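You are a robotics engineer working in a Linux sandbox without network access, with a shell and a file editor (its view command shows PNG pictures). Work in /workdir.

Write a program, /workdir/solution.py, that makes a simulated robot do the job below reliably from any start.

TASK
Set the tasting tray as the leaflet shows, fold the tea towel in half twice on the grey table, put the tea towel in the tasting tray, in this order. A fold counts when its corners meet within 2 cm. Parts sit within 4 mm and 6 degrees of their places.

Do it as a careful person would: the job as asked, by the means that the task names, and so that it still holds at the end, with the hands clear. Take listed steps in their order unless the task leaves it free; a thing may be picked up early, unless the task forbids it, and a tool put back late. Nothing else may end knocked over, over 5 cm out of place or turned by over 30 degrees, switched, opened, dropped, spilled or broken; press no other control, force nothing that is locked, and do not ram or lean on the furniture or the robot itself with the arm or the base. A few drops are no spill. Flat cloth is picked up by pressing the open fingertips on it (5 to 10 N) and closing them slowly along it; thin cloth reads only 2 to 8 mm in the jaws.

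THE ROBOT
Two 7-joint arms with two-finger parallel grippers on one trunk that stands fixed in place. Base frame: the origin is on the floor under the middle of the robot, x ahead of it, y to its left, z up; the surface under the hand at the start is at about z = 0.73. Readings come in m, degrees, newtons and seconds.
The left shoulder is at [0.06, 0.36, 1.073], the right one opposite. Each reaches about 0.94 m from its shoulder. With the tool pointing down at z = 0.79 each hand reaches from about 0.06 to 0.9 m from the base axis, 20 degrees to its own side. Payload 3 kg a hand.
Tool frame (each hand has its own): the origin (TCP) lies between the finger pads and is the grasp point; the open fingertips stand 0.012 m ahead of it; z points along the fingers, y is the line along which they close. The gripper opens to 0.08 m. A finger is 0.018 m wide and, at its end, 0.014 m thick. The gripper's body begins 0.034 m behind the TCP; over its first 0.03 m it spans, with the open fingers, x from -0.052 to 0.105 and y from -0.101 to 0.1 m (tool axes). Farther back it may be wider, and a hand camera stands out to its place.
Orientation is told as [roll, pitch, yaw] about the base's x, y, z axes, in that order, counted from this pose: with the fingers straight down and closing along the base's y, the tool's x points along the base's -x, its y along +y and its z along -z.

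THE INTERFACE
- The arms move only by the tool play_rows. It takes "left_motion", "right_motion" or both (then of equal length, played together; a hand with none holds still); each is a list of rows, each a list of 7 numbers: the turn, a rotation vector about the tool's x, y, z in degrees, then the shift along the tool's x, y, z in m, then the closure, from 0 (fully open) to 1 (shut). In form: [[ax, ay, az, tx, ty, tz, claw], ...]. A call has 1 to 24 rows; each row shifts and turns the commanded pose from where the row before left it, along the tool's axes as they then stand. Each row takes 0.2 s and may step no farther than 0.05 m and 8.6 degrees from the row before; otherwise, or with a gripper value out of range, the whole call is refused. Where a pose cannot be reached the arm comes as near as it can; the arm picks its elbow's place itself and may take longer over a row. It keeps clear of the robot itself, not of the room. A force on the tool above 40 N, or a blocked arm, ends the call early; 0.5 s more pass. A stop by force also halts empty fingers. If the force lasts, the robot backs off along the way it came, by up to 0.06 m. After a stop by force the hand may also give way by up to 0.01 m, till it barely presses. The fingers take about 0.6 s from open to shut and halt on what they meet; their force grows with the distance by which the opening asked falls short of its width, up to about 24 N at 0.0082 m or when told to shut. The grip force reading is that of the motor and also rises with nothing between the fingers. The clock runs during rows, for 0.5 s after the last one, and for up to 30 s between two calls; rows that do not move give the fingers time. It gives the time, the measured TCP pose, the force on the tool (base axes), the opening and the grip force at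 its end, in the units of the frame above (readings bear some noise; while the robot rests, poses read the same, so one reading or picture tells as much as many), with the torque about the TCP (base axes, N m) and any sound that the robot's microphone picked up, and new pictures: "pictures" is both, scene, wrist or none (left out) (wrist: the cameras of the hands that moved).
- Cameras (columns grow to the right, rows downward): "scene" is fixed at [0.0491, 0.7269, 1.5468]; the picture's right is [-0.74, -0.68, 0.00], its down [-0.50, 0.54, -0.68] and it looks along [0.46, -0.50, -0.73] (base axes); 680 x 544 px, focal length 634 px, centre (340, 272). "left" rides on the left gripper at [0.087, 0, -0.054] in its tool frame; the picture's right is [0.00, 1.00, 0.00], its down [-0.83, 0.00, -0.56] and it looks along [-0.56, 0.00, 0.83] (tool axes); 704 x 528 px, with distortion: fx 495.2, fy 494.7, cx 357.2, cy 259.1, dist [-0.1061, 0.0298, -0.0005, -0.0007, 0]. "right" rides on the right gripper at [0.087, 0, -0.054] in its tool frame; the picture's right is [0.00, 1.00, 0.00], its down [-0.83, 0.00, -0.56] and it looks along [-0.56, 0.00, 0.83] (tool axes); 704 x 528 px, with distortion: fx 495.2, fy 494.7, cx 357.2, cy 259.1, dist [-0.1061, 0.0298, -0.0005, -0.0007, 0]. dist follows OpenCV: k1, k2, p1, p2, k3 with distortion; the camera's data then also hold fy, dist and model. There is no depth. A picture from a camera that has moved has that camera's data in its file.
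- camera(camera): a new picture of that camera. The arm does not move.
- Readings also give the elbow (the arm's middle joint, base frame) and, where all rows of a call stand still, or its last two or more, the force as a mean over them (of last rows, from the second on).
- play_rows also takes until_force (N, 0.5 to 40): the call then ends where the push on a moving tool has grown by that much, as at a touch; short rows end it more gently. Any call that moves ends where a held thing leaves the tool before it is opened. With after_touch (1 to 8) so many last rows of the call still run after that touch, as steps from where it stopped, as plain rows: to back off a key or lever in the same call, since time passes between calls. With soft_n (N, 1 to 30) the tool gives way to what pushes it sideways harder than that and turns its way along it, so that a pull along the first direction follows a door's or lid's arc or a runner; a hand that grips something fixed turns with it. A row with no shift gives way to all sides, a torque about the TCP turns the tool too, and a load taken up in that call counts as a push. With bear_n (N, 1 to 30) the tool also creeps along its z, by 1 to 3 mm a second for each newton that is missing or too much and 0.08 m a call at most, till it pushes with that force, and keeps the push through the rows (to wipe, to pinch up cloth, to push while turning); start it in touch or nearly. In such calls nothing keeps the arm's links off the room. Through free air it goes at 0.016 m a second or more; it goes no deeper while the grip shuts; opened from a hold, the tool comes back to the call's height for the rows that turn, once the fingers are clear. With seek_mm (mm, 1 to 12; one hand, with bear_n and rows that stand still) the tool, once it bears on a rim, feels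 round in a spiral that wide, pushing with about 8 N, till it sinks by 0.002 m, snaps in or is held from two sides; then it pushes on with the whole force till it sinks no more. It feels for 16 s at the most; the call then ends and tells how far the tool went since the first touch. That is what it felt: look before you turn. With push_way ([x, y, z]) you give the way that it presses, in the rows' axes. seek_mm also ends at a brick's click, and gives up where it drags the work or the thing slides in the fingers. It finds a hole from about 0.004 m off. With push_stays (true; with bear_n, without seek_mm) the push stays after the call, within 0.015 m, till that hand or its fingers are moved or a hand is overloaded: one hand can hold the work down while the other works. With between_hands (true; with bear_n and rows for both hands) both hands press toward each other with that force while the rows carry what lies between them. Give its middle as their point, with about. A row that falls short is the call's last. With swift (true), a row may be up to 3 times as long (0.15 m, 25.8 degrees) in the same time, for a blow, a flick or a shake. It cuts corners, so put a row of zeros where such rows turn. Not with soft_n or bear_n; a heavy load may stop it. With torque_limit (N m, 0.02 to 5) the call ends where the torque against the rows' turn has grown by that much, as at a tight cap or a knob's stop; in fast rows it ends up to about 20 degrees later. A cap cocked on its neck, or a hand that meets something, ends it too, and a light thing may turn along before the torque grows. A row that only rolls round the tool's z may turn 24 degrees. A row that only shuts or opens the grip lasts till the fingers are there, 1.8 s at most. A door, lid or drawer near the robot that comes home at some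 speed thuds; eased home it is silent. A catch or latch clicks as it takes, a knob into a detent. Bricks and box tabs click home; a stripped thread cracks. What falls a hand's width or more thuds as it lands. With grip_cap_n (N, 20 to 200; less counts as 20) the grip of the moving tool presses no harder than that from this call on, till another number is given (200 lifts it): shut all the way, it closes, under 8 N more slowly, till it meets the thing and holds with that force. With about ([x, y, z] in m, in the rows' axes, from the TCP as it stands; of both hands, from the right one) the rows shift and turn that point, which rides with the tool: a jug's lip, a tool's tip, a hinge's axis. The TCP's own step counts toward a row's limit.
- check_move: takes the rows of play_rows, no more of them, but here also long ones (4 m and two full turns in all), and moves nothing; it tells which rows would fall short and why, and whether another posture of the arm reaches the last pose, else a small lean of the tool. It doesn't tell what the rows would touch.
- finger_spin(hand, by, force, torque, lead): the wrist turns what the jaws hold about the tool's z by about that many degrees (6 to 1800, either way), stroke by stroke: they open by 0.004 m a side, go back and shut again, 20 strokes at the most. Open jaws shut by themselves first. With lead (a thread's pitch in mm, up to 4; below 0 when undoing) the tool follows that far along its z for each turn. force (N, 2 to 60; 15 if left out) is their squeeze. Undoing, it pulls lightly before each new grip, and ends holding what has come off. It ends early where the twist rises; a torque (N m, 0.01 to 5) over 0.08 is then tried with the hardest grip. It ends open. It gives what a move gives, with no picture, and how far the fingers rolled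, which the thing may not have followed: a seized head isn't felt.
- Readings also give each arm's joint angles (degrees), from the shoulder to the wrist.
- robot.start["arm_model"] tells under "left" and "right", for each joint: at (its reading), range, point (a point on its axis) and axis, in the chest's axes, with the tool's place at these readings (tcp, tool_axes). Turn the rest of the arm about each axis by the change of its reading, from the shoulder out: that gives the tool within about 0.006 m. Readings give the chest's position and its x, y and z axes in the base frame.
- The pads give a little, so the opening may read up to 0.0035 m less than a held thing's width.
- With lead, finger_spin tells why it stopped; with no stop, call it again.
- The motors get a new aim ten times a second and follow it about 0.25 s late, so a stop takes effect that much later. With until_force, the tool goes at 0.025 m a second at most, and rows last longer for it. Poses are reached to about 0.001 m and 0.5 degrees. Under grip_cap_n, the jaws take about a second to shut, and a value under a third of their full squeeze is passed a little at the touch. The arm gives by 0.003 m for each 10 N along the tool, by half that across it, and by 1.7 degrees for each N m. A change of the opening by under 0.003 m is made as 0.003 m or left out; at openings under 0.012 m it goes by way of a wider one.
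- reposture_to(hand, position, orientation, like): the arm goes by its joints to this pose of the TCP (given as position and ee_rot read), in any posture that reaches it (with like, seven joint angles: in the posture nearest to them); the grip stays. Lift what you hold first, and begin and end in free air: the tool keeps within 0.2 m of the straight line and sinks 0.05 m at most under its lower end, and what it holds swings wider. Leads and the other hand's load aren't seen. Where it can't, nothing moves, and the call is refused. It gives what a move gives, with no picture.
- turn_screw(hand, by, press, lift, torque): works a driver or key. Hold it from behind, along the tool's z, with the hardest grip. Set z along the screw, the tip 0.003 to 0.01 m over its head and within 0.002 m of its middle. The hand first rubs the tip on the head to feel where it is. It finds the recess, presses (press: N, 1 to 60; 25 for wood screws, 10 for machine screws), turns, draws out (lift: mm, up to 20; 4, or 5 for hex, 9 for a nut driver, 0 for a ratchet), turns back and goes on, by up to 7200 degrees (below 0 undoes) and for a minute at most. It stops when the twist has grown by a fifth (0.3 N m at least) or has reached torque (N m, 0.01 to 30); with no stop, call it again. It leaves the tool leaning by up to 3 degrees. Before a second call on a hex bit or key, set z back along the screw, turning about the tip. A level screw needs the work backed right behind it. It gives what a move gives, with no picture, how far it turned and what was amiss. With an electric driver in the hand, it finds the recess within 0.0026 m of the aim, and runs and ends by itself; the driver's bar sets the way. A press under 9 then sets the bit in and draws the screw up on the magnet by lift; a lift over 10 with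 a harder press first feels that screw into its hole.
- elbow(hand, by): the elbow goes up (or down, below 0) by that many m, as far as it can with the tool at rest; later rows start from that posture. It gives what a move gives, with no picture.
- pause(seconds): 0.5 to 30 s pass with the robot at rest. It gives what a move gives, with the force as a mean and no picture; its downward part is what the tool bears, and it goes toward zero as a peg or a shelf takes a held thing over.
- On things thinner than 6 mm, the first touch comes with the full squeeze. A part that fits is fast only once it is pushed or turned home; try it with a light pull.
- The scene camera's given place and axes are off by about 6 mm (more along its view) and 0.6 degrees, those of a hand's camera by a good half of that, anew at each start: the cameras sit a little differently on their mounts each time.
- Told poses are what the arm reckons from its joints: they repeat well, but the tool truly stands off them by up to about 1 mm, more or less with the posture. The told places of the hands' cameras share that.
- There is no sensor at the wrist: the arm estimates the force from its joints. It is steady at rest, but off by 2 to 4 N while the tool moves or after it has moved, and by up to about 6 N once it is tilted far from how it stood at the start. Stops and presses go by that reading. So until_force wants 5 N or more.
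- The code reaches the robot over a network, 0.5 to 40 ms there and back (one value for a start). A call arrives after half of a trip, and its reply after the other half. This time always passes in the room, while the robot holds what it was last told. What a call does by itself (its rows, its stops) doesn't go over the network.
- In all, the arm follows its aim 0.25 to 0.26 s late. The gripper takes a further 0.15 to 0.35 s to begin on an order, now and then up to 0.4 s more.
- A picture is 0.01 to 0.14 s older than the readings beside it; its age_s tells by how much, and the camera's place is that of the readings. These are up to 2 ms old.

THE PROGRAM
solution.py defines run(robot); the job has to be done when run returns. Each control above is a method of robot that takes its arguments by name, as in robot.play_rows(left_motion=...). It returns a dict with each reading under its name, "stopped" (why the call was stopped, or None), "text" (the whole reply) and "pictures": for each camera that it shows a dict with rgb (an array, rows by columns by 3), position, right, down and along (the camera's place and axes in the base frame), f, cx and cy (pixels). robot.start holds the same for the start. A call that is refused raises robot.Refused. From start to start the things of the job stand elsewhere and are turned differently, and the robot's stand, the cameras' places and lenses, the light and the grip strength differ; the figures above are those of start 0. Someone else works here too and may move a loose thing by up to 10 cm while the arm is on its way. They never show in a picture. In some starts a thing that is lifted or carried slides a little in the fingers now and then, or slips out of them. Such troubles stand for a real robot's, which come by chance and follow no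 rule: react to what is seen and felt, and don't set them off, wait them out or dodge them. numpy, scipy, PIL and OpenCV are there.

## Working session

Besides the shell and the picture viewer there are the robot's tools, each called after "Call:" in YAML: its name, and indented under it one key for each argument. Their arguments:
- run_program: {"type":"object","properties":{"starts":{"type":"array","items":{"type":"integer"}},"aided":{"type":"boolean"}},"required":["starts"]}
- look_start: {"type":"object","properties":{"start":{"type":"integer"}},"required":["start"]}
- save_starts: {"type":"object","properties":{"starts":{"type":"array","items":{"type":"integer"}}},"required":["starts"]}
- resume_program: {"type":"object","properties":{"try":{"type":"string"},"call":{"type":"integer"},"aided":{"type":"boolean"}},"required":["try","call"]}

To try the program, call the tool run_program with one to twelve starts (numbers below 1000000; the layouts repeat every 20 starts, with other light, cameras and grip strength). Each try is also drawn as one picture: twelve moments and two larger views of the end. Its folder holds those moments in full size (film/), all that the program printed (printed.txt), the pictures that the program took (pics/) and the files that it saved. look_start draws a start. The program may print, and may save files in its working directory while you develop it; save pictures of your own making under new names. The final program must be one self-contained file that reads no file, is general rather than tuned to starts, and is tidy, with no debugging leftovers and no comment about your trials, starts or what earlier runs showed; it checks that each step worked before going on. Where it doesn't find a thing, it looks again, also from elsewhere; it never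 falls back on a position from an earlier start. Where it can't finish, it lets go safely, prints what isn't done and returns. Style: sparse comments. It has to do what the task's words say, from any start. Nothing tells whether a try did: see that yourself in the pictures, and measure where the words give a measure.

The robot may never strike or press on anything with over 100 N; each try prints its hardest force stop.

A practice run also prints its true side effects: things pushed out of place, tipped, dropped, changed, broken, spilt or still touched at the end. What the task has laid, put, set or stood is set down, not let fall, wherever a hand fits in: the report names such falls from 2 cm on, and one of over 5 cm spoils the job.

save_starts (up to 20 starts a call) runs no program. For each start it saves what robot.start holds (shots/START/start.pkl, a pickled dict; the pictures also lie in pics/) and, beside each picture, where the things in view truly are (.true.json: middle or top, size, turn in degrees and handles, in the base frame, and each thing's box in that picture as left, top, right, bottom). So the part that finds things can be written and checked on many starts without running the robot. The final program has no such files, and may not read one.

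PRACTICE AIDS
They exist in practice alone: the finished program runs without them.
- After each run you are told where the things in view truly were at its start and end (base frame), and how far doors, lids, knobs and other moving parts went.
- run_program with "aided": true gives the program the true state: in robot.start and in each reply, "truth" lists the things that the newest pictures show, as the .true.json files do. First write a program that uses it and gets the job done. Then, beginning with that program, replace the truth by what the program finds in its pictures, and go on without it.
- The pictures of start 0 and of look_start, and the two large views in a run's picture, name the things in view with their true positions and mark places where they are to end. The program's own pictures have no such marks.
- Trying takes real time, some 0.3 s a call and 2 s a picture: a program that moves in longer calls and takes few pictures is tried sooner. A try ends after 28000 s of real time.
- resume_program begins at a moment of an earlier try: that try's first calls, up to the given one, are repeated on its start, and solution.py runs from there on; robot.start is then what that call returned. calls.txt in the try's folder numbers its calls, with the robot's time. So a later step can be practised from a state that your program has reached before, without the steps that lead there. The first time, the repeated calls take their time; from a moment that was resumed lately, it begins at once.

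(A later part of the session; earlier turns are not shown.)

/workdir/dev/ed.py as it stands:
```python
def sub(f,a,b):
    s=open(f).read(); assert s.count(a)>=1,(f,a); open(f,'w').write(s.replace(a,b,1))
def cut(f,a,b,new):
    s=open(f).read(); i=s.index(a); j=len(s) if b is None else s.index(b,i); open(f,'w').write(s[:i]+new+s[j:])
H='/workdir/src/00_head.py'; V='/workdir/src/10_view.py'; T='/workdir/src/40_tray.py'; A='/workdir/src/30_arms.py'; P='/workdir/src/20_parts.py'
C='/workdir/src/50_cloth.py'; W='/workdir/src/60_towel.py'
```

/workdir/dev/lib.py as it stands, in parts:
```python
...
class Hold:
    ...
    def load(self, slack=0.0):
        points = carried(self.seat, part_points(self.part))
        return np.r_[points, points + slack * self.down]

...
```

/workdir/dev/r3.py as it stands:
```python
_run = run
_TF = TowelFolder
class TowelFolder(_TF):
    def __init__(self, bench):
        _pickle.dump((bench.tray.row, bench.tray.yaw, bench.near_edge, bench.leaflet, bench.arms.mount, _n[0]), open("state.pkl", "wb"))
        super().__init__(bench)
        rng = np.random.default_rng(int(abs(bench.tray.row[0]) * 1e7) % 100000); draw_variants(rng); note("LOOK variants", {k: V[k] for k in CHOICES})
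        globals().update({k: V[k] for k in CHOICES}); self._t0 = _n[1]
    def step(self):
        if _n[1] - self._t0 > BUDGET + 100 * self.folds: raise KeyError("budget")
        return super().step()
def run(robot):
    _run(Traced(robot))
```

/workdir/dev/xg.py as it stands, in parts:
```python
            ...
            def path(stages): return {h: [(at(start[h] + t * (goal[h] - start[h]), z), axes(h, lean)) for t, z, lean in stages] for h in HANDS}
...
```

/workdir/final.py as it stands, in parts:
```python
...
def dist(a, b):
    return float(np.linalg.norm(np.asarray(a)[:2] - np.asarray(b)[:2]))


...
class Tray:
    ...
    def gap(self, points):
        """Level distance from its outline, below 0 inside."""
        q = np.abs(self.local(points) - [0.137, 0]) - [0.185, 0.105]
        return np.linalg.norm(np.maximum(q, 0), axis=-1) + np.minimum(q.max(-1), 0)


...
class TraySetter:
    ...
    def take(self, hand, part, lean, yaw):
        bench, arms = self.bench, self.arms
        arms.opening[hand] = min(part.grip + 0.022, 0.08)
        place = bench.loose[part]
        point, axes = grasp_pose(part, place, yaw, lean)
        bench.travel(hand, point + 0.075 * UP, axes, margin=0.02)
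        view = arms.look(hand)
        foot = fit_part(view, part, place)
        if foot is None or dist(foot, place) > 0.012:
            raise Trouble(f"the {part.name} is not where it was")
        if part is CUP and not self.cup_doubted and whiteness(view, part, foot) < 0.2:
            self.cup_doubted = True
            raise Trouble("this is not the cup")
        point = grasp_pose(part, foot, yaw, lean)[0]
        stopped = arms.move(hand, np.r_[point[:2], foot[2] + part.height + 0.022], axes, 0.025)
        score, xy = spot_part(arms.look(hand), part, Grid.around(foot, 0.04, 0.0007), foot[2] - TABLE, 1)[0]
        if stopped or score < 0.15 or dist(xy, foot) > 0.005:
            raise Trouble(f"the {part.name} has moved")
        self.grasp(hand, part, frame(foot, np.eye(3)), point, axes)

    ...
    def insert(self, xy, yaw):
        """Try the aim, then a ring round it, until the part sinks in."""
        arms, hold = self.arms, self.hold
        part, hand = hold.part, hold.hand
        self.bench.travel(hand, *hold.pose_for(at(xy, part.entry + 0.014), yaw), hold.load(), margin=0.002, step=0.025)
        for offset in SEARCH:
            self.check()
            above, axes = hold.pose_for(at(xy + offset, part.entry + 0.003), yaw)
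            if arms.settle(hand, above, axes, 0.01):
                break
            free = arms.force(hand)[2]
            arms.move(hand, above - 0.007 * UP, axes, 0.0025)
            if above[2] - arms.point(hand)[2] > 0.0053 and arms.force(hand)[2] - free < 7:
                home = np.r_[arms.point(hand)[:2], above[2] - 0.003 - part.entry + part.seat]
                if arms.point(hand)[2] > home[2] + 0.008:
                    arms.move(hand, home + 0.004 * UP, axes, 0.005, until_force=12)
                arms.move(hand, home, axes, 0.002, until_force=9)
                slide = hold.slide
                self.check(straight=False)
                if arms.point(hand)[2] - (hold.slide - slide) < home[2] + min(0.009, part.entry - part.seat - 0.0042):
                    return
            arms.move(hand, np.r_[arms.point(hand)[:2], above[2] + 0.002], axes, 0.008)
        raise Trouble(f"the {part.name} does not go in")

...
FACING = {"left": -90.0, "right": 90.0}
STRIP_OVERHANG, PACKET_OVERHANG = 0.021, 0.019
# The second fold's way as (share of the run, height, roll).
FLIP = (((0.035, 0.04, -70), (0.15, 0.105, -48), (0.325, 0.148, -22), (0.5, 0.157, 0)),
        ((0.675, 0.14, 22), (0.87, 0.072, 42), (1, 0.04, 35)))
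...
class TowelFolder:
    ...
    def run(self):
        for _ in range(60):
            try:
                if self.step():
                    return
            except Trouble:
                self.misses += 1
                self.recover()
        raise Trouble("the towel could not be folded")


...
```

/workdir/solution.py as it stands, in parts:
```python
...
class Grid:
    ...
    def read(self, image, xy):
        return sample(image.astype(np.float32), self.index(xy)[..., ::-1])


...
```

```bash
cd /workdir; for d in runs/175_start* runs/179_start*; do echo == $d; grep -E "LOOK 2" $d/log.txt | cut -c1-200 | sed -n '1p;$p' ; done; ls dev; ls runs/179_start126
```

```text
== runs/175_start112
1044  830 #517 LOOK 2 s3t3 area 0.0336 True [154. 225. 151. 226.] [273. 271.] rag 8 T[[475,112,6],[474,112,2],[473,112,12],[476,110,11]] o0.26 S10/4
1163  902 #556 LOOK 2 s3t3 area 0.0330 True [228. 119. 224. 154.] [269. 258.] rag 19 T[[792,-378,12],[794,-380,7],[783,-385,29],[786,-381,29]] o0.24 S25/12
== runs/175_start113
1102  894 #700 LOOK 2 s2t1 area 0.0342 True [156. 226. 148. 224.] [275. 269.] rag 4 T[[433,-35,5],[431,-29,17],[427,-43,2],[430,-39,4]] o0.25 S21/15
1218  971 #741 LOOK 2 s2t1 area 0.0340 True [219. 143. 230. 154.] [275. 263.] rag 7 T[[733,-531,10],[721,-512,30],[729,-538,8],[734,-533,8]] o0.25 S35/27
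== runs/175_start114
1290  965 #604 LOOK 2 s2t1 area 0.0348 True [157. 226. 150. 226.] [275. 271.] rag 6 T[[430,-35,8],[423,-29,14],[424,-40,1],[427,-36,3]] o0.26 S17/11
1453 1073 #659 LOOK 2 s2t1 area 0.0244 True [154. 158. 148. 156.] [233. 202.] rag 15 T[[584,-148,1],[624,-149,7],[558,-157,6],[557,-145,3]] o0.17 S67/67
== runs/175_start115
== runs/175_start116
1127  928 #590 LOOK 2 s4t3 area 0.0329 True [153. 223. 147. 214.] [260. 270.] rag 4 T[[520,63,1],[522,68,3],[522,64,14],[520,66,15]] o0.27 S14/5
1254 1019 #639 LOOK 2 s4t3 area 0.0329 True [215. 140. 227. 155.] [278. 253.] rag 7 T[[845,-427,13],[843,-426,25],[842,-426,33],[839,-426,37]] o0.24 S25/6
== runs/175_start117
 862  692 #445 LOOK 2 s2t1 area 0.0334 True [153. 224. 155. 218.] [272. 267.] rag 7 T[[473,-38,2],[475,-35,4],[469,-37,6],[469,-34,15]] o0.27 S14/6
 984  767 #484 LOOK 2 s2t1 area 0.0321 True [232.  92. 230. 159.] [278. 242.] rag 34 T[[784,-539,7],[782,-539,27],[778,-543,25],[775,-542,31]] o0.23 S26/9
== runs/175_start118
1032  760 #474 LOOK 2 s2t1 area 0.0338 True [155. 223. 143. 226.] [269. 270.] rag 4 T[[375,109,14],[376,116,12],[373,109,4],[371,111,1]] o0.26 S14/8
1165  864 #527 LOOK 2 s2t1 area 0.0340 True [233. 133. 231. 154.] [278. 268.] rag 9 T[[683,-391,20],[674,-389,19],[678,-393,9],[677,-394,7]] o0.25 S15/9
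== runs/175_start119
 950  777 #504 LOOK 2 s2t1 area 0.0325 True [155. 219. 148. 214.] [265. 264.] rag 6 T[[466,12,7],[470,15,10],[472,14,11],[470,20,22]] o0.25 S17/9
1094  871 #553 LOOK 2 s2t1 area 0.0328 True [211. 144. 224. 158.] [273. 256.] rag 10 T[[792,-498,13],[788,-498,22],[786,-495,22],[780,-493,31]] o0.24 S22/13
== runs/175_start120
1709 1373 #832 LOOK 2 s4t4 area 0.0340 True [154. 224. 146. 226.] [273. 268.] rag 5 T[[479,159,4],[484,165,21],[473,163,1],[473,166,3]] o0.26 S23/11
1836 1474 #883 LOOK 2 s4t4 area 0.0338 True [231. 135. 230. 152.] [273. 269.] rag 8 T[[786,-343,13],[777,-329,29],[784,-345,7],[783,-344,9]] o0.25 S28/17
== runs/175_start121
 846  671 #426 LOOK 2 s3t1 area 0.0333 True [152. 221. 147. 224.] [268. 268.] rag 5 T[[371,13,4],[374,17,5],[375,16,13],[373,17,21]] o0.27 S18/5
 966  750 #466 LOOK 2 s3t1 area 0.0327 True [215. 123. 228. 156.] [276. 246.] rag 13 T[[681,-488,9],[682,-481,10],[690,-484,14],[686,-485,21]] o0.24 S13/10
== runs/175_start122
1167  884 #556 LOOK 2 s2t1 area 0.0335 True [154. 222. 147. 223.] [271. 266.] rag 5 T[[431,15,14],[429,18,18],[425,9,1],[429,13,5]] o0.26 S20/10
1284  959 #597 LOOK 2 s2t1 area 0.0332 True [217. 138. 228. 152.] [272. 258.] rag 6 T[[724,-493,30],[718,-487,37],[731,-488,7],[733,-490,27]] o0.25 S33/15
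== runs/175_start123
 800  611 #410 LOOK 2 s2t1 area 0.0335 True [153. 223. 152. 223.] [272. 269.] rag 5 T[[418,111,1],[421,116,3],[421,113,4],[419,114,13]] o0.26 S12/6
 933  702 #459 LOOK 2 s2t1 area 0.0320 True [200. 133. 232. 154.] [276. 240.] rag 14 T[[741,-385,7],[746,-386,23],[742,-390,22],[738,-386,32]] o0.24 S25/8
== runs/179_start124
== runs/179_start125
 985  792 #485 LOOK 2 s3t2 area 0.0337 True [155. 219. 148. 226.] [270. 268.] rag 6 
1171  929 #556 LOOK 2 s3t2 area 0.0346 True [229. 153. 228. 156.] [278. 274.] rag 7 
== runs/179_start126
1255  964 #561 LOOK 2 s2t1 area 0.0333 True [156. 224. 148. 214.] [266. 267.] rag 5 
1423 1082 #623 LOOK 2 s2t1 area 0.0344 True [220. 144. 227. 156.] [277. 261.] rag 8 
== runs/179_start127
 798  627 #401 LOOK 2 s2t1 area 0.0342 True [155. 226. 155. 224.] [274. 272.] rag 5 
 966  744 #464 LOOK 2 s2t1 area 0.0322 True [232.  90. 233. 158.] [275. 246.] rag 31 
== runs/179_start128
1023  829 #483 LOOK 2 s4t3 area 0.0331 True [153. 219. 148. 222.] [268. 267.] rag 5 
1173  945 #545 LOOK 2 s4t3 area 0.0337 True [206. 143. 230. 155.] [271. 256.] rag 12 
== runs/179_start129
 942  736 #458 LOOK 2 s3t2 area 0.0337 True [154. 225. 146. 226.] [271. 270.] rag 7 
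1128  870 #529 LOOK 2 s3t2 area 0.0339 True [230. 139. 229. 155.] [274. 271.] rag 9 
== runs/179_start130
 900  677 #426 LOOK 2 s2t1 area 0.0335 True [153. 223. 148. 225.] [270. 269.] rag 6 
1067  791 #488 LOOK 2 s2t1 area 0.0321 True [190. 144. 227. 155.] [273. 237.] rag 14 
== runs/179_start131
 974  784 #483 LOOK 2 s3t2 area 0.0345 True [155. 228. 148. 230.] [276. 273.] rag 8 
1135  899 #546 LOOK 2 s3t2 area 0.0345 True [229. 146. 229. 155.] [283. 265.] rag 10 
== runs/179_start132
1042  846 #507 LOOK 2 s4t3 area 0.0337 True [155. 222. 146. 226.] [271. 269.] rag 6 
1195  957 #569 LOOK 2 s4t3 area 0.0344 True [229. 152. 229. 155.] [276. 275.] rag 6 
== runs/179_start133
1177  954 #581 LOOK 2 s4t4 area 0.0336 True [154. 225. 147. 226.] [274. 269.] rag 6 
1321 1068 #643 LOOK 2 s4t4 area 0.0321 True [228. 108. 226. 154.] [268. 254.] rag 21 
== runs/179_start134
1725 1516 #866 LOOK 2 s5t4 area 0.0339 True [153. 226. 150. 227.] [274. 271.] rag 5 
1874 1631 #928 LOOK 2 s5t4 area 0.0326 True [229. 119. 216. 155.] [269. 252.] rag 17 
== runs/179_start135
 939  740 #446 LOOK 2 s3t2 area 0.0334 True [154. 221. 148. 222.] [270. 266.] rag 4 
1088  856 #508 LOOK 2 s3t2 area 0.0337 True [222. 141. 226. 156.] [271. 266.] rag 7 
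bite.py
core.py
crop.py
curl.py
cz.py
dat.py
dbg.py
e1.py
e2.py
e3.py
e4.py
e5.py
e6.py
ed.py
fall.py
flat.py
fold2.py
held.py
k1.py
k2.py
land.py
last.py
lib.py
load.py
m.py
mkstates.py
mont.py
ph1.py
pics.py
prefold.py
r1.py
r2.py
r3.py
res.sh
show.sh
states.py
strip.py
t1.py
t2.py
t3.py
t4.py
t5.py
t6.py
tl.py
top.py
vis0.py
x1.py
x2.py
xa.py
xb.py
xc.py
xf.py
xg.py
xj.py
xl.py
xm.py
xn.py
xo.py
xp.py
xq.py
xr.py
xs.py
xt.py
xu.py
xv.py
xw.py
zoom.py
calls.txt
data.txt
film.png
lens.pkl
log.txt
printed.txt
solution.py
state.pkl
trace.txt
```

```bash
cd /workdir; cat > /tmp/e.py <<'EOF'
import sys; sys.path.insert(0,'dev')
from ed import *
sub(T,'home[2] + min(0.009, part.entry - part.seat - 0.0042):','home[2] + 0.0028:')
sub(T,'if stopped or score < 0.15 or dist(xy, foot) > 0.005:','if stopped or (bench.tray.gap(foot) > 0 and (score < 0.15 or dist(xy, foot) > 0.005)):')
sub(W,'''        for _ in range(60):
            try:
''','''        for _ in range(60):
            if not self.folds and self.arms.now["time"] > PATIENCE:
                break
            try:
''')
sub(W,'STRIP_OVERHANG, PACKET_OVERHANG = 0.021, 0.019\n','STRIP_OVERHANG, PACKET_OVERHANG = 0.021, 0.019\nPATIENCE = 2100  # seconds after which a towel that is still unfolded is left\n')
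EOF
python3 /tmp/e.py; python3 dev/strip.py && cp final.py solution.py && python3 -m py_compile solution.py; python3 -m pyflakes solution.py 2>&1 | head; grep -n "def gap" -A6 solution.py; grep -nE "note\(|rec\(|spy|truth|open\(|SHARE|TRUE" solution.py; grep -n "#" solution.py | cut -c1-170; head -20 solution.py; cp -r src bak/src_180
```

```text
unread attrs set()
2305 lines; longest 160
python3.13: No module named pyflakes
311:    def gap(self, points):
312-        """Level distance from its outline, below 0 inside."""
313-        q = np.abs(self.local(points) - [0.137, 0]) - [0.185, 0.105]
314-        return np.linalg.norm(np.maximum(q, 0), axis=-1) + np.minimum(q.max(-1), 0)
315-
316-
317-def part_score(view, part, grid, foot=0.0):
86:# ---------------------------------------------------------------- pictures
237:# ---------------------------------------------------------------- the parts and the tray
240:# Pockets, from the cup's to the caddy's: (place along their row, radius).
272:    face: tuple      # circles seen whole from above
273:    sides: tuple     # circles of which only the near arc shows
274:    grip: float      # width where it is gripped
275:    tips: float      # how low the fingertips may reach
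277:    under: object    # the part that it rests on, if any
278:    seat: float      # its foot over the table when in place
279:    entry: float     # its foot over the table when it meets the rim
299:    row: np.ndarray   # middle of the row of pockets
512:# ---------------------------------------------------------------- parts that have tipped over
514:# (height, radius) from the foot up.
629:# ---------------------------------------------------------------- the arms
744:            # Rows with a shift, however slight, do not wait for the fingers, which then move evenly.
942:# ---------------------------------------------------------------- setting the tray
1407:# ---------------------------------------------------------------- seeing the towel
1440:        # The pale stripes are only a little greener than the table.
1548:# ---------------------------------------------------------------- folding the towel
1550:# Axes to lean the hand about: any, the one that keeps both fingertips equally high, and the pinched ridge.
1554:PATIENCE = 2100  # seconds after which a towel that is still unfolded is left
1555:# The second fold's way as (share of the run, height, roll).
1618:    # The free part of the table: from its near edge to the leaflet, and leftwards from the tray.
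1889:        # A step back on the way down turns the pinched border outward; opening under pressure then undoes the pinch.
1907:        # The nearer finger sweeps the held border outward.
2080:        # Where the table stands close to the robot, the hand has no room to lean far.
2130:        # It hangs askew, its middle under the fingers, and is trailed in along that line.
2263:# ---------------------------------------------------------------- the job
"""Set the tasting tray, fold the tea towel in half twice and put it in the tray."""
from contextlib import suppress
from dataclasses import dataclass
from itertools import permutations, product

import cv2
import numpy as np
from scipy import ndimage
from scipy.optimize import least_squares
from scipy.spatial.transform import Rotation

TABLE = 0.73
HANDS = ("left", "right")
SHOULDER = {"left": np.array([0.06, 0.36, 1.073]), "right": np.array([0.06, -0.36, 1.073])}
PARK = {"left": np.array([0.42, 0.45, 1.1]), "right": np.array([0.42, -0.42, 1.1])}
OUTWARD = {"left": np.array([0.0, 1.0]), "right": np.array([0.0, -1.0])}
LENS = np.array([0.087, 0.0, -0.054])
LENS_AXIS = np.array([-0.56, 0.0, 0.83])
UP = np.array([0.0, 0.0, 1.0])
```

```bash
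cd /workdir; cat > /tmp/chk.py <<'EOF'
import dis, builtins, importlib.util, types
spec=importlib.util.spec_from_file_location('s','solution.py'); m=importlib.util.module_from_spec(spec)
import sys; sys.modules['s']=m
spec.loader.exec_module(m)
code=compile(open('solution.py').read(),'s','exec')
def walk(c):
    yield c
    for k in c.co_consts:
        if isinstance(k,types.CodeType): yield from walk(k)
used=set()
for c in walk(code):
    for i in dis.get_instructions(c):
        if i.opname in('LOAD_GLOBAL','LOAD_NAME'):
            used.add(i.argval)
            if i.opname=='LOAD_GLOBAL' and not hasattr(m,i.argval) and not hasattr(builtins,i.argval): print('undefined',c.co_name,i.argval)
print('unused',[n for n in vars(m) if not n.startswith('__') and n not in used])
EOF
python3 /tmp/chk.py; cat dev/strip.py; grep -n '"time"' solution.py; diff <(cat src/*.py) solution.py | grep '^>' | head -30
```

```text
unused ['run']
import ast, glob, re
text = "\n\n\n".join(open(f).read().strip("\n") for f in sorted(glob.glob("/workdir/src/*.py"))) + "\n"
lines = [l for l in text.split("\n") if not re.match(r"\s+(note|rec)\(", l)]
text = "\n".join(lines)
tree = ast.parse(text)
for node in ast.walk(tree):
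    if isinstance(node, ast.ExceptHandler) and node.name:
        if not any(isinstance(n, ast.Name) and n.id == node.name for b in node.body for n in ast.walk(b)):
            lines[node.lineno - 1] = lines[node.lineno - 1].replace(" as " + node.name, "")
text = "\n".join(lines)
text = text.replace('"""\nfrom contextlib', '"""\nfrom contextlib')
tree = ast.parse(text)
for f in ast.walk(tree):
    if isinstance(f, ast.FunctionDef):
        stores = {n.id for n in ast.walk(f) if isinstance(n, ast.Name) and isinstance(n.ctx, ast.Store)} | {a.arg for a in f.args.args}
        loads = {n.id for n in ast.walk(f) if isinstance(n, ast.Name) and isinstance(n.ctx, ast.Load)}
        if stores - loads - {"_", "self", "cls"}: print("unused in", f.name, stores - loads - {"_", "self", "cls"})
        if len(re.findall(r"\b" + f.name + r"\b", text)) < 2 and f.name != "__init__": print("unused function", f.name)
for n in tree.body:
    if isinstance(n, ast.Assign):
        for t in ast.walk(n.targets[0]):
            if isinstance(t, ast.Name) and len(re.findall(r"\b" + t.id + r"\b", text)) < 2: print("unused constant", t.id)
attrs = {n.attr for n in ast.walk(tree) if isinstance(n, ast.Attribute) and isinstance(n.ctx, ast.Store)}
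print("unread attrs", attrs - {n.attr for n in ast.walk(tree) if isinstance(n, ast.Attribute) and isinstance(n.ctx, ast.Load)})
assert not re.search(r"truth|TRUE|spy\(|note\(|rec\(", text)
open("/workdir/final.py", "w").write(text)
print(len(lines), "lines; longest", max(map(len, lines)))
2252:            if not self.folds and self.arms.now["time"] > PATIENCE:
> 
> 
>             except Trouble:
>             except Trouble:
>         except Trouble:
```

```bash
cd /workdir; grep -n "time" dev/dbg.py dev/r3.py | head; grep -n "def rec" -A14 dev/dbg.py dev/r3.py | cut -c1-200; grep -n "self.now" src/*.py | cut -c1-160; python3 -c "
import pickle,glob
d=pickle.load(open(sorted(glob.glob('shots/*/start.pkl'))[0],'rb')); print(list(d)); print(repr(d['time']))"
```

```text
dev/dbg.py:3:import time as _time, pickle as _pickle
dev/dbg.py:6:_t0 = _time.time()
dev/dbg.py:10:    print("%4.0f %4.0f #%d" % (_time.time() - _t0, _n[1], _n[0]), *a, file=_log)
dev/dbg.py:23:            r = f(**k); _n[0] += 1; self.last = r; _n[1] = r.get("time", _n[1]); self._see(r)
dev/dbg.py:30:            extra = [l for l in r.get("text", "").splitlines() if l.strip() and not l.startswith(("left_", "right_", "time", "chest", "stopped", "right joints", "left joints"))]
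dev/dbg.py:34:TRUE = dict(zip([p.name for p in LEAFLET_ORDER], ['tasting cup', 'infuser basket', 'cup lid', 'sand timer', 'leaf caddy', 'caddy lid']))
dev/dbg.py:46:def rec(folder, tag, shot=True, **k):
dev/dbg.py-47-    robot = folder.arms.robot
dev/dbg.py-48-    if shot and robot.truth: robot.camera(camera="scene")
dev/dbg.py-49-    t = robot.truth.get("tea towel") or {}
dev/dbg.py-50-    A = folder.arms
dev/dbg.py-51-    d = dict(tag=tag, n=_n[0], t=_n[1], T=t.get("own_corners"), top=t.get("top_z"), **{h: A.point(h).tolist() + A.now[h + "_ee_rot"] + [A.width(h)] for h in HANDS}, **k)
dev/dbg.py-52-    print(_json.dumps(d, default=lambda a: np.asarray(a).tolist()), file=_data)
dev/dbg.py-53-def draw_variants(rng):
dev/dbg.py-54-    for k, o in CHOICES.items(): V[k] = o[rng.integers(len(o))]
src/30_arms.py:39:        self.robot, self.now = robot, robot.start
src/30_arms.py:42:        self.lens = {h: np.linalg.inv(frame(*self.pose(h))) @ camera_frame(self.now["pictures"][h]) for h in HANDS}
src/30_arms.py:45:        return np.array(self.now[hand + "_position"], float)
src/30_arms.py:48:        roll, pitch, yaw = self.now[hand + "_ee_rot"]
src/30_arms.py:55:        return self.now[hand + "_gripper_width"]
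src/30_arms.py:58:        return np.array(self.now[hand + "_contact_force"], float)
src/30_arms.py:69:                self.now = self.robot.play_rows(pictures="none", **motions, **options)
src/30_arms.py:72:            if self.now["stopped"]:
src/30_arms.py:73:                return self.now["stopped"]
src/30_arms.py:123:        self.now = self.robot.pause(seconds=seconds)
src/30_arms.py:127:        joints = self.now[hand + "_joint angles"]
src/30_arms.py:130:                self.now = self.robot.reposture_to(hand=hand, position=PARK[hand].tolist(), orientation=[0, 0, 0],
['stopped', 'text', 'time', 'left_position', 'left_ee_rot', 'left_contact_force', 'left_torque', 'left_gripper_width', 'left_grip_force', 'left_joint angles', 'left_elbow', 'right_position', 'right_ee_rot', 'right_contact_force', 'right_torque', 'right_gripper_width', 'right_grip_force', 'right_joint angles', 'right_elbow', 'chest position', 'chest axes', 'pictures', 'arm_model']
0.0
```

Call:
run_program:
  starts: [136,137,138,139,140,141,142,143,144,145,146,147]

```text
start 136: the program ran to its end; ended at 2134 s after 1196 calls; force stops 5, the hardest at 40 N; side effects: none; picture: runs/180_start136/film.png
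truly, at the start (base frame, m): tasting cup middle [0.611, -0.022, 0.763], turned -112.0 degrees; infuser basket middle [0.639, -0.155, 0.757], turned 88.0 degrees; cup lid middle [0.737, -0.21, 0.743], turned 174.0 degrees; sand timer middle [0.731, -0.034, 0.772], turned 45.0 degrees; leaf caddy middle [0.529, -0.06, 0.753], turned -123.0 degrees; caddy lid middle [0.523, -0.197, 0.742], turned 136.0 degrees; tea towel middle [0.662, 0.213, 0.751], its own corners [[0.523, 0.188, 0.748], [0.612, 0.166, 0.731], [0.805, 0.265, 0.731], [0.673, 0.159, 0.755]], 22% lying open; grey table top [0.78, -0.035, 0.73], turned -90.0 degrees; tasting tray top [0.743, -0.365, 0.736], turned -90.0 degrees; tasting tray middle [0.695, -0.365, 0.744], turned -90.0 degrees
truly, at the end (base frame, m): tasting cup middle [0.558, -0.298, 0.769], turned -112.0 degrees; infuser basket middle [0.558, -0.299, 0.787], turned 88.0 degrees; cup lid middle [0.558, -0.299, 0.821], turned -126.0 degrees; sand timer middle [0.558, -0.373, 0.778], turned -35.0 degrees; leaf caddy middle [0.558, -0.438, 0.759], turned -171.0 degrees; caddy lid middle [0.557, -0.438, 0.787], turned -121.0 degrees; tea towel middle [0.586, 0.072, 0.733], its own corners [[0.493, 0.314, 0.731], [0.74, 0.236, 0.733], [0.662, -0.173, 0.739], [0.453, -0.126, 0.716]], 89% lying open; grey table top [0.78, -0.035, 0.73], turned -90.0 degrees; tasting tray top [0.743, -0.365, 0.736], turned -90.0 degrees; tasting tray middle [0.695, -0.365, 0.744], turned -90.0 degrees
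truly, parts that move: door lever turns from 0 (shut) to 40 (open) degrees: -0 at the start, -0 to -0 on the way, -0 at the end
Not done: the towel is not folded and in the tray (the towel could not be folded).

start 137: the program ran to its end; ended at 1513 s after 874 calls; force stops 1, the hardest at 40 N; side effects: none; picture: runs/180_start137/film.png
truly, at the start (base frame, m): tasting cup middle [0.728, -0.27, 0.763], turned 113.0 degrees; infuser basket middle [0.469, -0.266, 0.757], turned -10.0 degrees; cup lid middle [0.725, -0.087, 0.743], turned -25.0 degrees; sand timer middle [0.573, -0.185, 0.772], turned -70.0 degrees; leaf caddy middle [0.747, -0.176, 0.753], turned 86.0 degrees; caddy lid middle [0.641, -0.157, 0.742], turned 106.0 degrees; tea towel middle [0.658, 0.12, 0.751], its own corners [[0.522, 0.078, 0.731], [0.619, 0.044, 0.731], [0.758, 0.236, 0.731], [0.691, 0.115, 0.773]], 19% lying open; grey table top [0.73, -0.135, 0.73], turned -90.0 degrees; tasting tray top [0.693, -0.465, 0.736], turned -90.0 degrees; tasting tray middle [0.645, -0.465, 0.744], turned -90.0 degrees
truly, at the end (base frame, m): tasting cup middle [0.509, -0.4, 0.769], turned 113.0 degrees; infuser basket middle [0.509, -0.401, 0.787], turned -8.0 degrees; cup lid middle [0.509, -0.401, 0.821], turned 5.0 degrees; sand timer middle [0.508, -0.474, 0.778], turned -151.0 degrees; leaf caddy middle [0.509, -0.539, 0.759], turned 136.0 degrees; caddy lid middle [0.509, -0.539, 0.787], turned 176.0 degrees; tea towel middle [0.683, -0.466, 0.744], its own corners [[0.785, -0.536, 0.737], [0.785, -0.535, 0.739], [0.79, -0.539, 0.741], [0.786, -0.539, 0.754]], 23% lying open; grey table top [0.73, -0.135, 0.73], turned -90.0 degrees; tasting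 tray top [0.694, -0.465, 0.736], turned -90.0 degrees; tasting tray middle [0.646, -0.466, 0.744], turned -90.0 degrees

start 138: the program ran to its end; ended at 888 s after 553 calls; force stops 1, the hardest at 40 N; side effects: none; picture: runs/180_start138/film.png
truly, at the start (base frame, m): tasting cup middle [0.33, -0.134, 0.763], turned 66.0 degrees; infuser basket middle [0.576, -0.069, 0.757], turned 103.0 degrees; cup lid middle [0.521, 0.082, 0.743], turned -78.0 degrees; sand timer middle [0.626, -0.161, 0.772], turned 100.0 degrees; leaf caddy middle [0.465, -0.164, 0.753], turned -32.0 degrees; caddy lid middle [0.487, -0.064, 0.742], turned -159.0 degrees; tea towel middle [0.509, 0.208, 0.748], its own corners [[0.379, 0.25, 0.731], [0.438, 0.178, 0.731], [0.663, 0.185, 0.731], [0.559, 0.224, 0.744]], 22% lying open; grey table top [0.63, 0.015, 0.73], turned -90.0 degrees; tasting tray top [0.593, -0.315, 0.736], turned -90.0 degrees; tasting tray middle [0.545, -0.315, 0.744], turned -90.0 degrees; tasting tray leaflet middle [0.81, 0.043, 0.863], turned -91.0 degrees
truly, at the end (base frame, m): tasting cup middle [0.408, -0.248, 0.769], turned 65.0 degrees; infuser basket middle [0.409, -0.246, 0.787], turned 79.0 degrees; cup lid middle [0.409, -0.246, 0.821], turned -78.0 degrees; sand timer middle [0.407, -0.323, 0.778], turned 20.0 degrees; leaf caddy middle [0.407, -0.386, 0.759], turned 177.0 degrees; caddy lid middle [0.407, -0.386, 0.787], turned -89.0 degrees; tea towel middle [0.588, -0.319, 0.743], its own corners [[0.699, -0.382, 0.738], [0.698, -0.385, 0.737], [0.688, -0.394, 0.742], [0.693, -0.388, 0.739]], 25% lying open; grey table top [0.63, 0.015, 0.73], turned -90.0 degrees; tasting tray top [0.593, -0.315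, 0.736], turned -90.0 degrees; tasting tray middle [0.545, -0.315, 0.744], turned -90.0 degrees

start 139: the program ran to its end; ended at 935 s after 571 calls; force stops 1, the hardest at 40 N; side effects: none; picture: runs/180_start139/film.png
truly, at the start (base frame, m): tasting cup middle [0.502, -0.134, 0.763], turned -77.0 degrees; infuser basket middle [0.629, -0.233, 0.757], turned -79.0 degrees; cup lid middle [0.725, -0.225, 0.743], turned -125.0 degrees; sand timer middle [0.458, -0.242, 0.772], turned 8.0 degrees; leaf caddy middle [0.656, -0.06, 0.753], turned 145.0 degrees; caddy lid middle [0.739, -0.088, 0.742], turned -88.0 degrees; tea towel middle [0.604, 0.173, 0.75], its own corners [[0.487, 0.112, 0.731], [0.584, 0.112, 0.731], [0.667, 0.309, 0.731], [0.682, 0.141, 0.735]], 20% lying open; grey table top [0.73, -0.085, 0.73], turned -90.0 degrees; tasting tray top [0.693, -0.415, 0.736], turned -90.0 degrees; tasting tray middle [0.645, -0.415, 0.744], turned -90.0 degrees; tasting tray leaflet middle [0.905, -0.082, 0.863], turned -89.0 degrees
truly, at the end (base frame, m): tasting cup middle [0.509, -0.35, 0.769], turned -97.0 degrees; infuser basket middle [0.51, -0.352, 0.787], turned -80.0 degrees; cup lid middle [0.511, -0.353, 0.821], turned -126.0 degrees; sand timer middle [0.508, -0.423, 0.778], turned -52.0 degrees; leaf caddy middle [0.509, -0.488, 0.759], turned 101.0 degrees; caddy lid middle [0.508, -0.489, 0.787], turned -12.0 degrees; tea towel middle [0.682, -0.417, 0.742], its own corners [[0.783, -0.498, 0.737], [0.783, -0.494, 0.745], [0.784, -0.493, 0.746], [0.78, -0.494, 0.752]], 25% lying open; grey table top [0.73, -0.085, 0.73], turned -90.0 degrees; tasting tray top [0.694, -0.415, 0.736], turned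 -90.0 degrees; tasting tray middle [0.646, -0.415, 0.744], turned -90.0 degrees

start 140: the program ran to its end; ended at 773 s after 483 calls; force stops 0; side effects: none; picture: runs/180_start140/film.png
truly, at the start (base frame, m): tasting cup middle [0.674, 0.085, 0.763], turned 1.0 degrees; infuser basket middle [0.557, -0.083, 0.757], turned -113.0 degrees; cup lid middle [0.757, -0.098, 0.743], turned 113.0 degrees; sand timer middle [0.636, -0.038, 0.772], turned -11.0 degrees; leaf caddy middle [0.549, 0.002, 0.753], turned -152.0 degrees; caddy lid middle [0.564, 0.078, 0.742], turned -95.0 degrees; tea towel middle [0.613, 0.258, 0.751], its own corners [[0.491, 0.207, 0.733], [0.583, 0.197, 0.731], [0.695, 0.37, 0.733], [0.676, 0.229, 0.745]], 19% lying open; grey table top [0.73, 0.065, 0.73], turned -90.0 degrees; tasting tray top [0.693, -0.265, 0.736], turned -90.0 degrees; tasting tray middle [0.645, -0.265, 0.744], turned -90.0 degrees
truly, at the end (base frame, m): tasting cup middle [0.507, -0.198, 0.769], turned -10.0 degrees; infuser basket middle [0.506, -0.198, 0.787], turned -92.0 degrees; cup lid middle [0.506, -0.197, 0.821], turned 113.0 degrees; sand timer middle [0.508, -0.272, 0.778], turned 69.0 degrees; leaf caddy middle [0.507, -0.336, 0.759], turned 138.0 degrees; caddy lid middle [0.508, -0.336, 0.787], turned -26.0 degrees; tea towel middle [0.681, -0.252, 0.743], its own corners [[0.782, -0.33, 0.74], [0.784, -0.327, 0.743], [0.781, -0.33, 0.745], [0.78, -0.33, 0.751]], 25% lying open; grey table top [0.73, 0.065, 0.73], turned -90.0 degrees; tasting tray top [0.693, -0.265, 0.736], turned -90.0 degrees; tasting tray middle [0.645, -0.265, 0.744], turned -90.0 degrees

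start 141: the program ran to its end; ended at 1817 s after 1008 calls; force stops 6, the hardest at 40 N; side effects: none; picture: runs/180_start141/film.png
truly, at the start (base frame, m): tasting cup middle [0.392, -0.214, 0.763], turned -91.0 degrees; infuser basket middle [0.524, -0.198, 0.757], turned 56.0 degrees; cup lid middle [0.631, -0.24, 0.743], turned -111.0 degrees; sand timer middle [0.67, -0.133, 0.772], turned 125.0 degrees; leaf caddy middle [0.41, -0.024, 0.753], turned 70.0 degrees; caddy lid middle [0.506, -0.108, 0.742], turned -112.0 degrees; tea towel middle [0.532, 0.078, 0.75], its own corners [[0.41, 0.096, 0.734], [0.502, 0.036, 0.731], [0.659, 0.137, 0.732], [0.636, 0.188, 0.731]], 25% lying open; grey table top [0.63, -0.085, 0.73], turned -90.0 degrees; tasting tray top [0.593, -0.415, 0.736], turned -90.0 degrees; tasting tray middle [0.545, -0.415, 0.744], turned -90.0 degrees; tasting tray leaflet middle [0.824, -0.085, 0.863], turned -90.0 degrees
truly, at the end (base frame, m): tasting cup middle [0.407, -0.349, 0.769], turned -91.0 degrees; infuser basket middle [0.407, -0.35, 0.787], turned 56.0 degrees; cup lid middle [0.408, -0.35, 0.821], turned -130.0 degrees; sand timer middle [0.407, -0.423, 0.778], turned 45.0 degrees; leaf caddy middle [0.407, -0.487, 0.759], turned 21.0 degrees; caddy lid middle [0.407, -0.487, 0.787], turned -42.0 degrees; tea towel middle [0.585, -0.412, 0.743], its own corners [[0.692, -0.486, 0.737], [0.691, -0.481, 0.74], [0.689, -0.486, 0.742], [0.683, -0.482, 0.759]], 24% lying open; grey table top [0.63, -0.085, 0.73], turned -90.0 degrees; tasting tray top [0.593, -0.415, 0.736], turned -90.0 degrees; tasting tray middle [0.545, -0.415, 0.744], turned -90.0 degrees

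start 142: the program ran to its end; ended at 772 s after 490 calls; force stops 0; side effects: none; picture: runs/180_start142/film.png
truly, at the start (base frame, m): tasting cup middle [0.591, -0.125, 0.763], turned 106.0 degrees; infuser basket middle [0.585, -0.244, 0.757], turned -173.0 degrees; cup lid middle [0.668, -0.221, 0.743], turned -82.0 degrees; sand timer middle [0.457, -0.153, 0.772], turned -125.0 degrees; leaf caddy middle [0.451, -0.245, 0.753], turned 80.0 degrees; caddy lid middle [0.496, -0.057, 0.742], turned 42.0 degrees; tea towel middle [0.597, 0.172, 0.752], its own corners [[0.471, 0.181, 0.732], [0.557, 0.122, 0.731], [0.762, 0.204, 0.731], [0.654, 0.121, 0.766]], 19% lying open; grey table top [0.68, -0.085, 0.73], turned -90.0 degrees; tasting tray top [0.643, -0.415, 0.736], turned -90.0 degrees; tasting tray middle [0.595, -0.415, 0.744], turned -90.0 degrees; tasting tray leaflet middle [0.867, -0.07, 0.863], turned -86.0 degrees
truly, at the end (base frame, m): tasting cup middle [0.458, -0.348, 0.769], turned 116.0 degrees; infuser basket middle [0.458, -0.348, 0.787], turned 156.0 degrees; cup lid middle [0.458, -0.348, 0.821], turned -82.0 degrees; sand timer middle [0.459, -0.422, 0.778], turned 155.0 degrees; leaf caddy middle [0.457, -0.487, 0.759], turned -10.0 degrees; caddy lid middle [0.457, -0.488, 0.787], turned 119.0 degrees; tea towel middle [0.628, -0.414, 0.745], its own corners [[0.732, -0.486, 0.738], [0.732, -0.482, 0.74], [0.732, -0.487, 0.741], [0.727, -0.489, 0.75]], 22% lying open; grey table top [0.68, -0.085, 0.73], turned -90.0 degrees; tasting tray top [0.643, -0.415, 0.736], turned -90.0 degrees; tasting tray middle [0.595, -0.415, 0.744], turned -90.0 degrees

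start 143: the program ran to its end; ended at 872 s after 519 calls; force stops 0; side effects: none; picture: runs/180_start143/film.png
truly, at the start (base frame, m): tasting cup middle [0.478, -0.13, 0.763], turned -100.0 degrees; infuser basket middle [0.586, -0.091, 0.757], turned 41.0 degrees; cup lid middle [0.709, 0.056, 0.743], turned 77.0 degrees; sand timer middle [0.71, -0.126, 0.772], turned -134.0 degrees; leaf caddy middle [0.485, -0.044, 0.753], turned -141.0 degrees; caddy lid middle [0.51, 0.059, 0.742], turned -75.0 degrees; tea towel middle [0.586, 0.28, 0.752], its own corners [[0.465, 0.27, 0.732], [0.576, 0.24, 0.731], [0.716, 0.367, 0.732], [0.685, 0.277, 0.766]], 19% lying open; grey table top [0.68, 0.015, 0.73], turned -90.0 degrees; tasting tray top [0.643, -0.315, 0.736], turned -90.0 degrees; tasting tray middle [0.595, -0.315, 0.744], turned -90.0 degrees; tasting tray leaflet middle [0.868, 0.017, 0.863], turned -90.0 degrees
truly, at the end (base frame, m): tasting cup middle [0.457, -0.249, 0.769], turned -120.0 degrees; infuser basket middle [0.456, -0.249, 0.787], turned 41.0 degrees; cup lid middle [0.456, -0.248, 0.821], turned 77.0 degrees; sand timer middle [0.457, -0.323, 0.778], turned -55.0 degrees; leaf caddy middle [0.457, -0.387, 0.759], turned 167.0 degrees; caddy lid middle [0.457, -0.387, 0.787], turned -6.0 degrees; tea towel middle [0.628, -0.308, 0.747], its own corners [[0.725, -0.381, 0.737], [0.724, -0.382, 0.738], [0.729, -0.381, 0.739], [0.724, -0.375, 0.757]], 22% lying open; grey table top [0.68, 0.015, 0.73], turned -90.0 degrees; tasting tray top [0.643, -0.315, 0.736], turned -90.0 degrees; tasting tray middle [0.595, -0.315, 0.744], turned -90.0 degrees

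start 144: the program ran to its end; ended at 986 s after 595 calls; force stops 0; side effects: none; picture: runs/180_start144/film.png
truly, at the start (base frame, m): tasting cup middle [0.666, -0.098, 0.763], turned 64.0 degrees; infuser basket middle [0.427, 0.02, 0.757], turned 97.0 degrees; cup lid middle [0.582, 0.075, 0.743], turned -134.0 degrees; sand timer middle [0.49, -0.112, 0.772], turned -178.0 degrees; leaf caddy middle [0.394, -0.096, 0.753], turned 142.0 degrees; caddy lid middle [0.576, -0.079, 0.742], turned 173.0 degrees; tea towel middle [0.524, 0.223, 0.752], its own corners [[0.394, 0.225, 0.731], [0.494, 0.184, 0.731], [0.655, 0.294, 0.733], [0.565, 0.233, 0.769]], 20% lying open; grey table top [0.63, 0.015, 0.73], turned -90.0 degrees; tasting tray top [0.593, -0.315, 0.736], turned -90.0 degrees; tasting tray middle [0.545, -0.315, 0.744], turned -90.0 degrees; tasting tray leaflet middle [0.828, 0.027, 0.863], turned -89.0 degrees
truly, at the end (base frame, m): tasting cup middle [0.409, -0.248, 0.769], turned 64.0 degrees; infuser basket middle [0.408, -0.248, 0.787], turned 97.0 degrees; cup lid middle [0.409, -0.248, 0.821], turned -134.0 degrees; sand timer middle [0.408, -0.322, 0.778], turned 102.0 degrees; leaf caddy middle [0.408, -0.387, 0.759], turned 91.0 degrees; caddy lid middle [0.408, -0.387, 0.787], turned -118.0 degrees; tea towel middle [0.581, -0.312, 0.745], its own corners [[0.669, -0.391, 0.737], [0.666, -0.393, 0.737], [0.679, -0.394, 0.744], [0.678, -0.394, 0.752]], 24% lying open; grey table top [0.63, 0.015, 0.73], turned -90.0 degrees; tasting tray top [0.593, -0.315, 0.736], turned -90.0 degrees; tasting tray middle [0.545, -0.315, 0.744], turned -90.0 degrees

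start 145: the program ran to its end; ended at 1958 s after 1098 calls; force stops 0; side effects: none; picture: runs/180_start145/film.png
truly, at the start (base frame, m): tasting cup middle [0.544, -0.117, 0.763], turned 162.0 degrees; infuser basket middle [0.645, 0.027, 0.757], turned 85.0 degrees; cup lid middle [0.736, -0.146, 0.743], turned 114.0 degrees; sand timer middle [0.498, 0.098, 0.772], turned -171.0 degrees; leaf caddy middle [0.758, -0.036, 0.753], turned 37.0 degrees; caddy lid middle [0.561, 0.041, 0.742], turned -172.0 degrees; tea towel middle [0.628, 0.234, 0.75], its own corners [[0.499, 0.234, 0.733], [0.585, 0.181, 0.731], [0.769, 0.285, 0.756], [0.747, 0.312, 0.731]], 22% lying open; grey table top [0.73, 0.015, 0.73], turned -90.0 degrees; tasting tray top [0.693, -0.315, 0.736], turned -90.0 degrees; tasting tray middle [0.645, -0.315, 0.744], turned -90.0 degrees
truly, at the end (base frame, m): tasting cup middle [0.509, -0.249, 0.769], turned 162.0 degrees; infuser basket middle [0.51, -0.249, 0.787], turned 84.0 degrees; cup lid middle [0.51, -0.249, 0.821], turned 95.0 degrees; sand timer middle [0.507, -0.322, 0.778], turned 110.0 degrees; leaf caddy middle [0.508, -0.386, 0.759], turned 88.0 degrees; caddy lid middle [0.508, -0.385, 0.787], turned -100.0 degrees; tea towel middle [0.677, -0.317, 0.741], its own corners [[0.777, -0.39, 0.752], [0.779, -0.388, 0.75], [0.783, -0.39, 0.748], [0.781, -0.395, 0.737]], 26% lying open; grey table top [0.73, 0.015, 0.73], turned -90.0 degrees; tasting tray top [0.693, -0.315, 0.736], turned -90.0 degrees; tasting tray middle [0.645, -0.315, 0.744], turned -90.0 degrees

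start 146: the program ran to its end; ended at 881 s after 539 calls; force stops 0; side effects: none; picture: runs/180_start146/film.png
truly, at the start (base frame, m): tasting cup middle [0.534, -0.083, 0.763], turned -57.0 degrees; infuser basket middle [0.597, -0.246, 0.757], turned 113.0 degrees; cup lid middle [0.718, -0.239, 0.743], turned 135.0 degrees; sand timer middle [0.504, -0.003, 0.772], turned -170.0 degrees; leaf caddy middle [0.725, -0.109, 0.753], turned 32.0 degrees; caddy lid middle [0.515, -0.237, 0.742], turned -57.0 degrees; tea towel middle [0.635, 0.134, 0.75], its own corners [[0.513, 0.077, 0.733], [0.615, 0.087, 0.731], [0.696, 0.261, 0.731], [0.69, 0.109, 0.753]], 19% lying open; grey table top [0.73, -0.085, 0.73], turned -90.0 degrees; tasting tray top [0.693, -0.415, 0.736], turned -90.0 degrees; tasting tray middle [0.645, -0.415, 0.744], turned -90.0 degrees
truly, at the end (base frame, m): tasting cup middle [0.508, -0.349, 0.769], turned -27.0 degrees; infuser basket middle [0.508, -0.349, 0.787], turned 154.0 degrees; cup lid middle [0.508, -0.349, 0.821], turned 165.0 degrees; sand timer middle [0.508, -0.424, 0.778], turned 111.0 degrees; leaf caddy middle [0.508, -0.487, 0.759], turned -18.0 degrees; caddy lid middle [0.507, -0.488, 0.787], turned -29.0 degrees; tea towel middle [0.68, -0.408, 0.742], its own corners [[0.777, -0.493, 0.743], [0.776, -0.49, 0.741], [0.783, -0.482, 0.741], [0.771, -0.472, 0.737]], 26% lying open; grey table top [0.73, -0.085, 0.73], turned -90.0 degrees; tasting tray top [0.693, -0.415, 0.736], turned -90.0 degrees; tasting tray middle [0.645, -0.415, 0.744], turned -90.0 degrees
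truly, parts that move: door lever turns from 0 (shut) to 40 (open) degrees: -0 at the start, -0 to -0 on the way, -0 at the end

start 147: the program ran to its end; ended at 1183 s after 695 calls; force stops 5, the hardest at 40 N; side effects: none; picture: runs/180_start147/film.png
truly, at the start (base frame, m): tasting cup middle [0.652, 0.071, 0.763], turned -155.0 degrees; infuser basket middle [0.528, -0.158, 0.757], turned -99.0 degrees; cup lid middle [0.454, -0.009, 0.743], turned 141.0 degrees; sand timer middle [0.658, -0.029, 0.772], turned -18.0 degrees; leaf caddy middle [0.556, -0.088, 0.753], turned 94.0 degrees; caddy lid middle [0.665, -0.146, 0.742], turned -150.0 degrees; tea towel middle [0.546, 0.192, 0.752], its own corners [[0.418, 0.19, 0.731], [0.496, 0.143, 0.731], [0.676, 0.262, 0.731], [0.61, 0.242, 0.731]], 18% lying open; grey table top [0.63, 0.015, 0.73], turned -90.0 degrees; tasting tray top [0.593, -0.315, 0.736], turned -90.0 degrees; tasting tray middle [0.545, -0.315, 0.744], turned -90.0 degrees; tasting tray leaflet middle [0.824, 0.077, 0.863], turned -90.0 degrees
truly, at the end (base frame, m): tasting cup middle [0.407, -0.249, 0.769], turned -115.0 degrees; infuser basket middle [0.406, -0.25, 0.787], turned -39.0 degrees; cup lid middle [0.406, -0.25, 0.821], turned 141.0 degrees; sand timer middle [0.407, -0.323, 0.778], turned -98.0 degrees; leaf caddy middle [0.407, -0.387, 0.759], turned 44.0 degrees; caddy lid middle [0.407, -0.387, 0.787], turned -80.0 degrees; tea towel middle [0.586, -0.319, 0.742], its own corners [[0.703, -0.374, 0.737], [0.704, -0.37, 0.738], [0.7, -0.373, 0.742], [0.694, -0.379, 0.751]], 25% lying open; grey table top [0.63, 0.015, 0.73], turned -90.0 degrees; tasting tray top [0.593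, -0.315, 0.736], turned -90.0 degrees; tasting tray middle [0.545, -0.315, 0.744], turned -90.0 degrees
```

```bash
cd /workdir; cat > /tmp/s.py <<'EOF'
import numpy as np
D={137:[[0.785,-0.536,0.737],[0.785,-0.535,0.739],[0.79,-0.539,0.741],[0.786,-0.539,0.754]],
138:[[0.699,-0.382,0.738],[0.698,-0.385,0.737],[0.688,-0.394,0.742],[0.693,-0.388,0.739]],
139:[[0.783,-0.498,0.737],[0.783,-0.494,0.745],[0.784,-0.493,0.746],[0.78,-0.494,0.752]],
140:[[0.782,-0.33,0.74],[0.784,-0.327,0.743],[0.781,-0.33,0.745],[0.78,-0.33,0.751]],
141:[[0.692,-0.486,0.737],[0.691,-0.481,0.74],[0.689,-0.486,0.742],[0.683,-0.482,0.759]],
142:[[0.732,-0.486,0.738],[0.732,-0.482,0.74],[0.732,-0.487,0.741],[0.727,-0.489,0.75]],
143:[[0.725,-0.381,0.737],[0.724,-0.382,0.738],[0.729,-0.381,0.739],[0.724,-0.375,0.757]],
144:[[0.669,-0.391,0.737],[0.666,-0.393,0.737],[0.679,-0.394,0.744],[0.678,-0.394,0.752]],
145:[[0.777,-0.39,0.752],[0.779,-0.388,0.75],[0.783,-0.39,0.748],[0.781,-0.395,0.737]],
146:[[0.777,-0.493,0.743],[0.776,-0.49,0.741],[0.783,-0.482,0.741],[0.771,-0.472,0.737]],
147:[[0.703,-0.374,0.737],[0.704,-0.37,0.738],[0.7,-0.373,0.742],[0.694,-0.379,0.751]]}
for k,c in D.items():
    c=np.array(c); d=c[:,None]-c[None]
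    print(k,'2D %.1f 3D %.1f'%(np.linalg.norm(d[...,:2],axis=-1).max()*1e3,np.linalg.norm(d,axis=-1).max()*1e3), 'neighbours', [round(np.linalg.norm(c[i]-c[(i+1)%4])*1e3,1) for i in range(4)])
EOF
python3 /tmp/s.py; cmp solution.py runs/180_start140/solution.py && echo same; ls runs/180_start136 runs/180_start146; ls runs/180_start146/film; cat runs/180_start1*/printed.txt; grep -ciE "thud|left the tool|slip" runs/180_start1*/calls.txt; head -3 runs/180_start136/calls.txt | cut -c1-200
```

```text
137 2D 6.4 3D 17.3 neighbours [np.float64(2.2), np.float64(6.7), np.float64(13.6), np.float64(17.3)]
138 2D 16.3 3D 16.8 neighbours [np.float64(3.3), np.float64(14.4), np.float64(8.4), np.float64(8.5)]
139 2D 5.1 3D 15.8 neighbours [np.float64(8.9), np.float64(1.7), np.float64(7.3), np.float64(15.8)]
140 2D 5.0 3D 11.2 neighbours [np.float64(4.7), np.float64(4.7), np.float64(6.1), np.float64(11.2)]
141 2D 9.8 3D 24.1 neighbours [np.float64(5.9), np.float64(5.7), np.float64(18.5), np.float64(24.1)]
142 2D 8.6 3D 13.3 neighbours [np.float64(4.5), np.float64(5.1), np.float64(10.5), np.float64(13.3)]
143 2D 7.8 3D 20.9 neighbours [np.float64(1.7), np.float64(5.2), np.float64(19.6), np.float64(20.9)]
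144 2D 13.0 3D 19.2 neighbours [np.float64(3.6), np.float64(14.8), np.float64(8.1), np.float64(17.7)]
145 2D 7.3 3D 16.3 neighbours [np.float64(3.5), np.float64(4.9), np.float64(12.2), np.float64(16.3)]
146 2D 21.8 3D 22.6 neighbours [np.float64(3.7), np.float64(10.6), np.float64(16.1), np.float64(22.6)]
147 2D 13.5 3D 18.7 neighbours [np.float64(4.2), np.float64(6.4), np.float64(12.4), np.float64(17.4)]
same
runs/180_start136:
calls.txt
film
film.png
pics
printed.txt
solution.py

runs/180_start146:
calls.txt
film
film.png
pics
printed.txt
solution.py
00_0s.png
01_43s.png
02_76s.png
03_111s.png
04_158s.png
05_221s.png
06_278s.png
07_386s.png
08_534s.png
09_659s.png
10_772s.png
11_881s.png
Not done: the towel is not folded and in the tray (the towel could not be folded).
runs/180_start136/calls.txt:0
runs/180_start137/calls.txt:0
runs/180_start138/calls.txt:0
runs/180_start139/calls.txt:0
runs/180_start140/calls.txt:0
runs/180_start141/calls.txt:0
runs/180_start142/calls.txt:0
runs/180_start143/calls.txt:0
runs/180_start144/calls.txt:0
runs/180_start145/calls.txt:0
runs/180_start146/calls.txt:0
runs/180_start147/calls.txt:0
1 2.2 s play_rows
2 3.5 s play_rows
3 3.5 s camera
```

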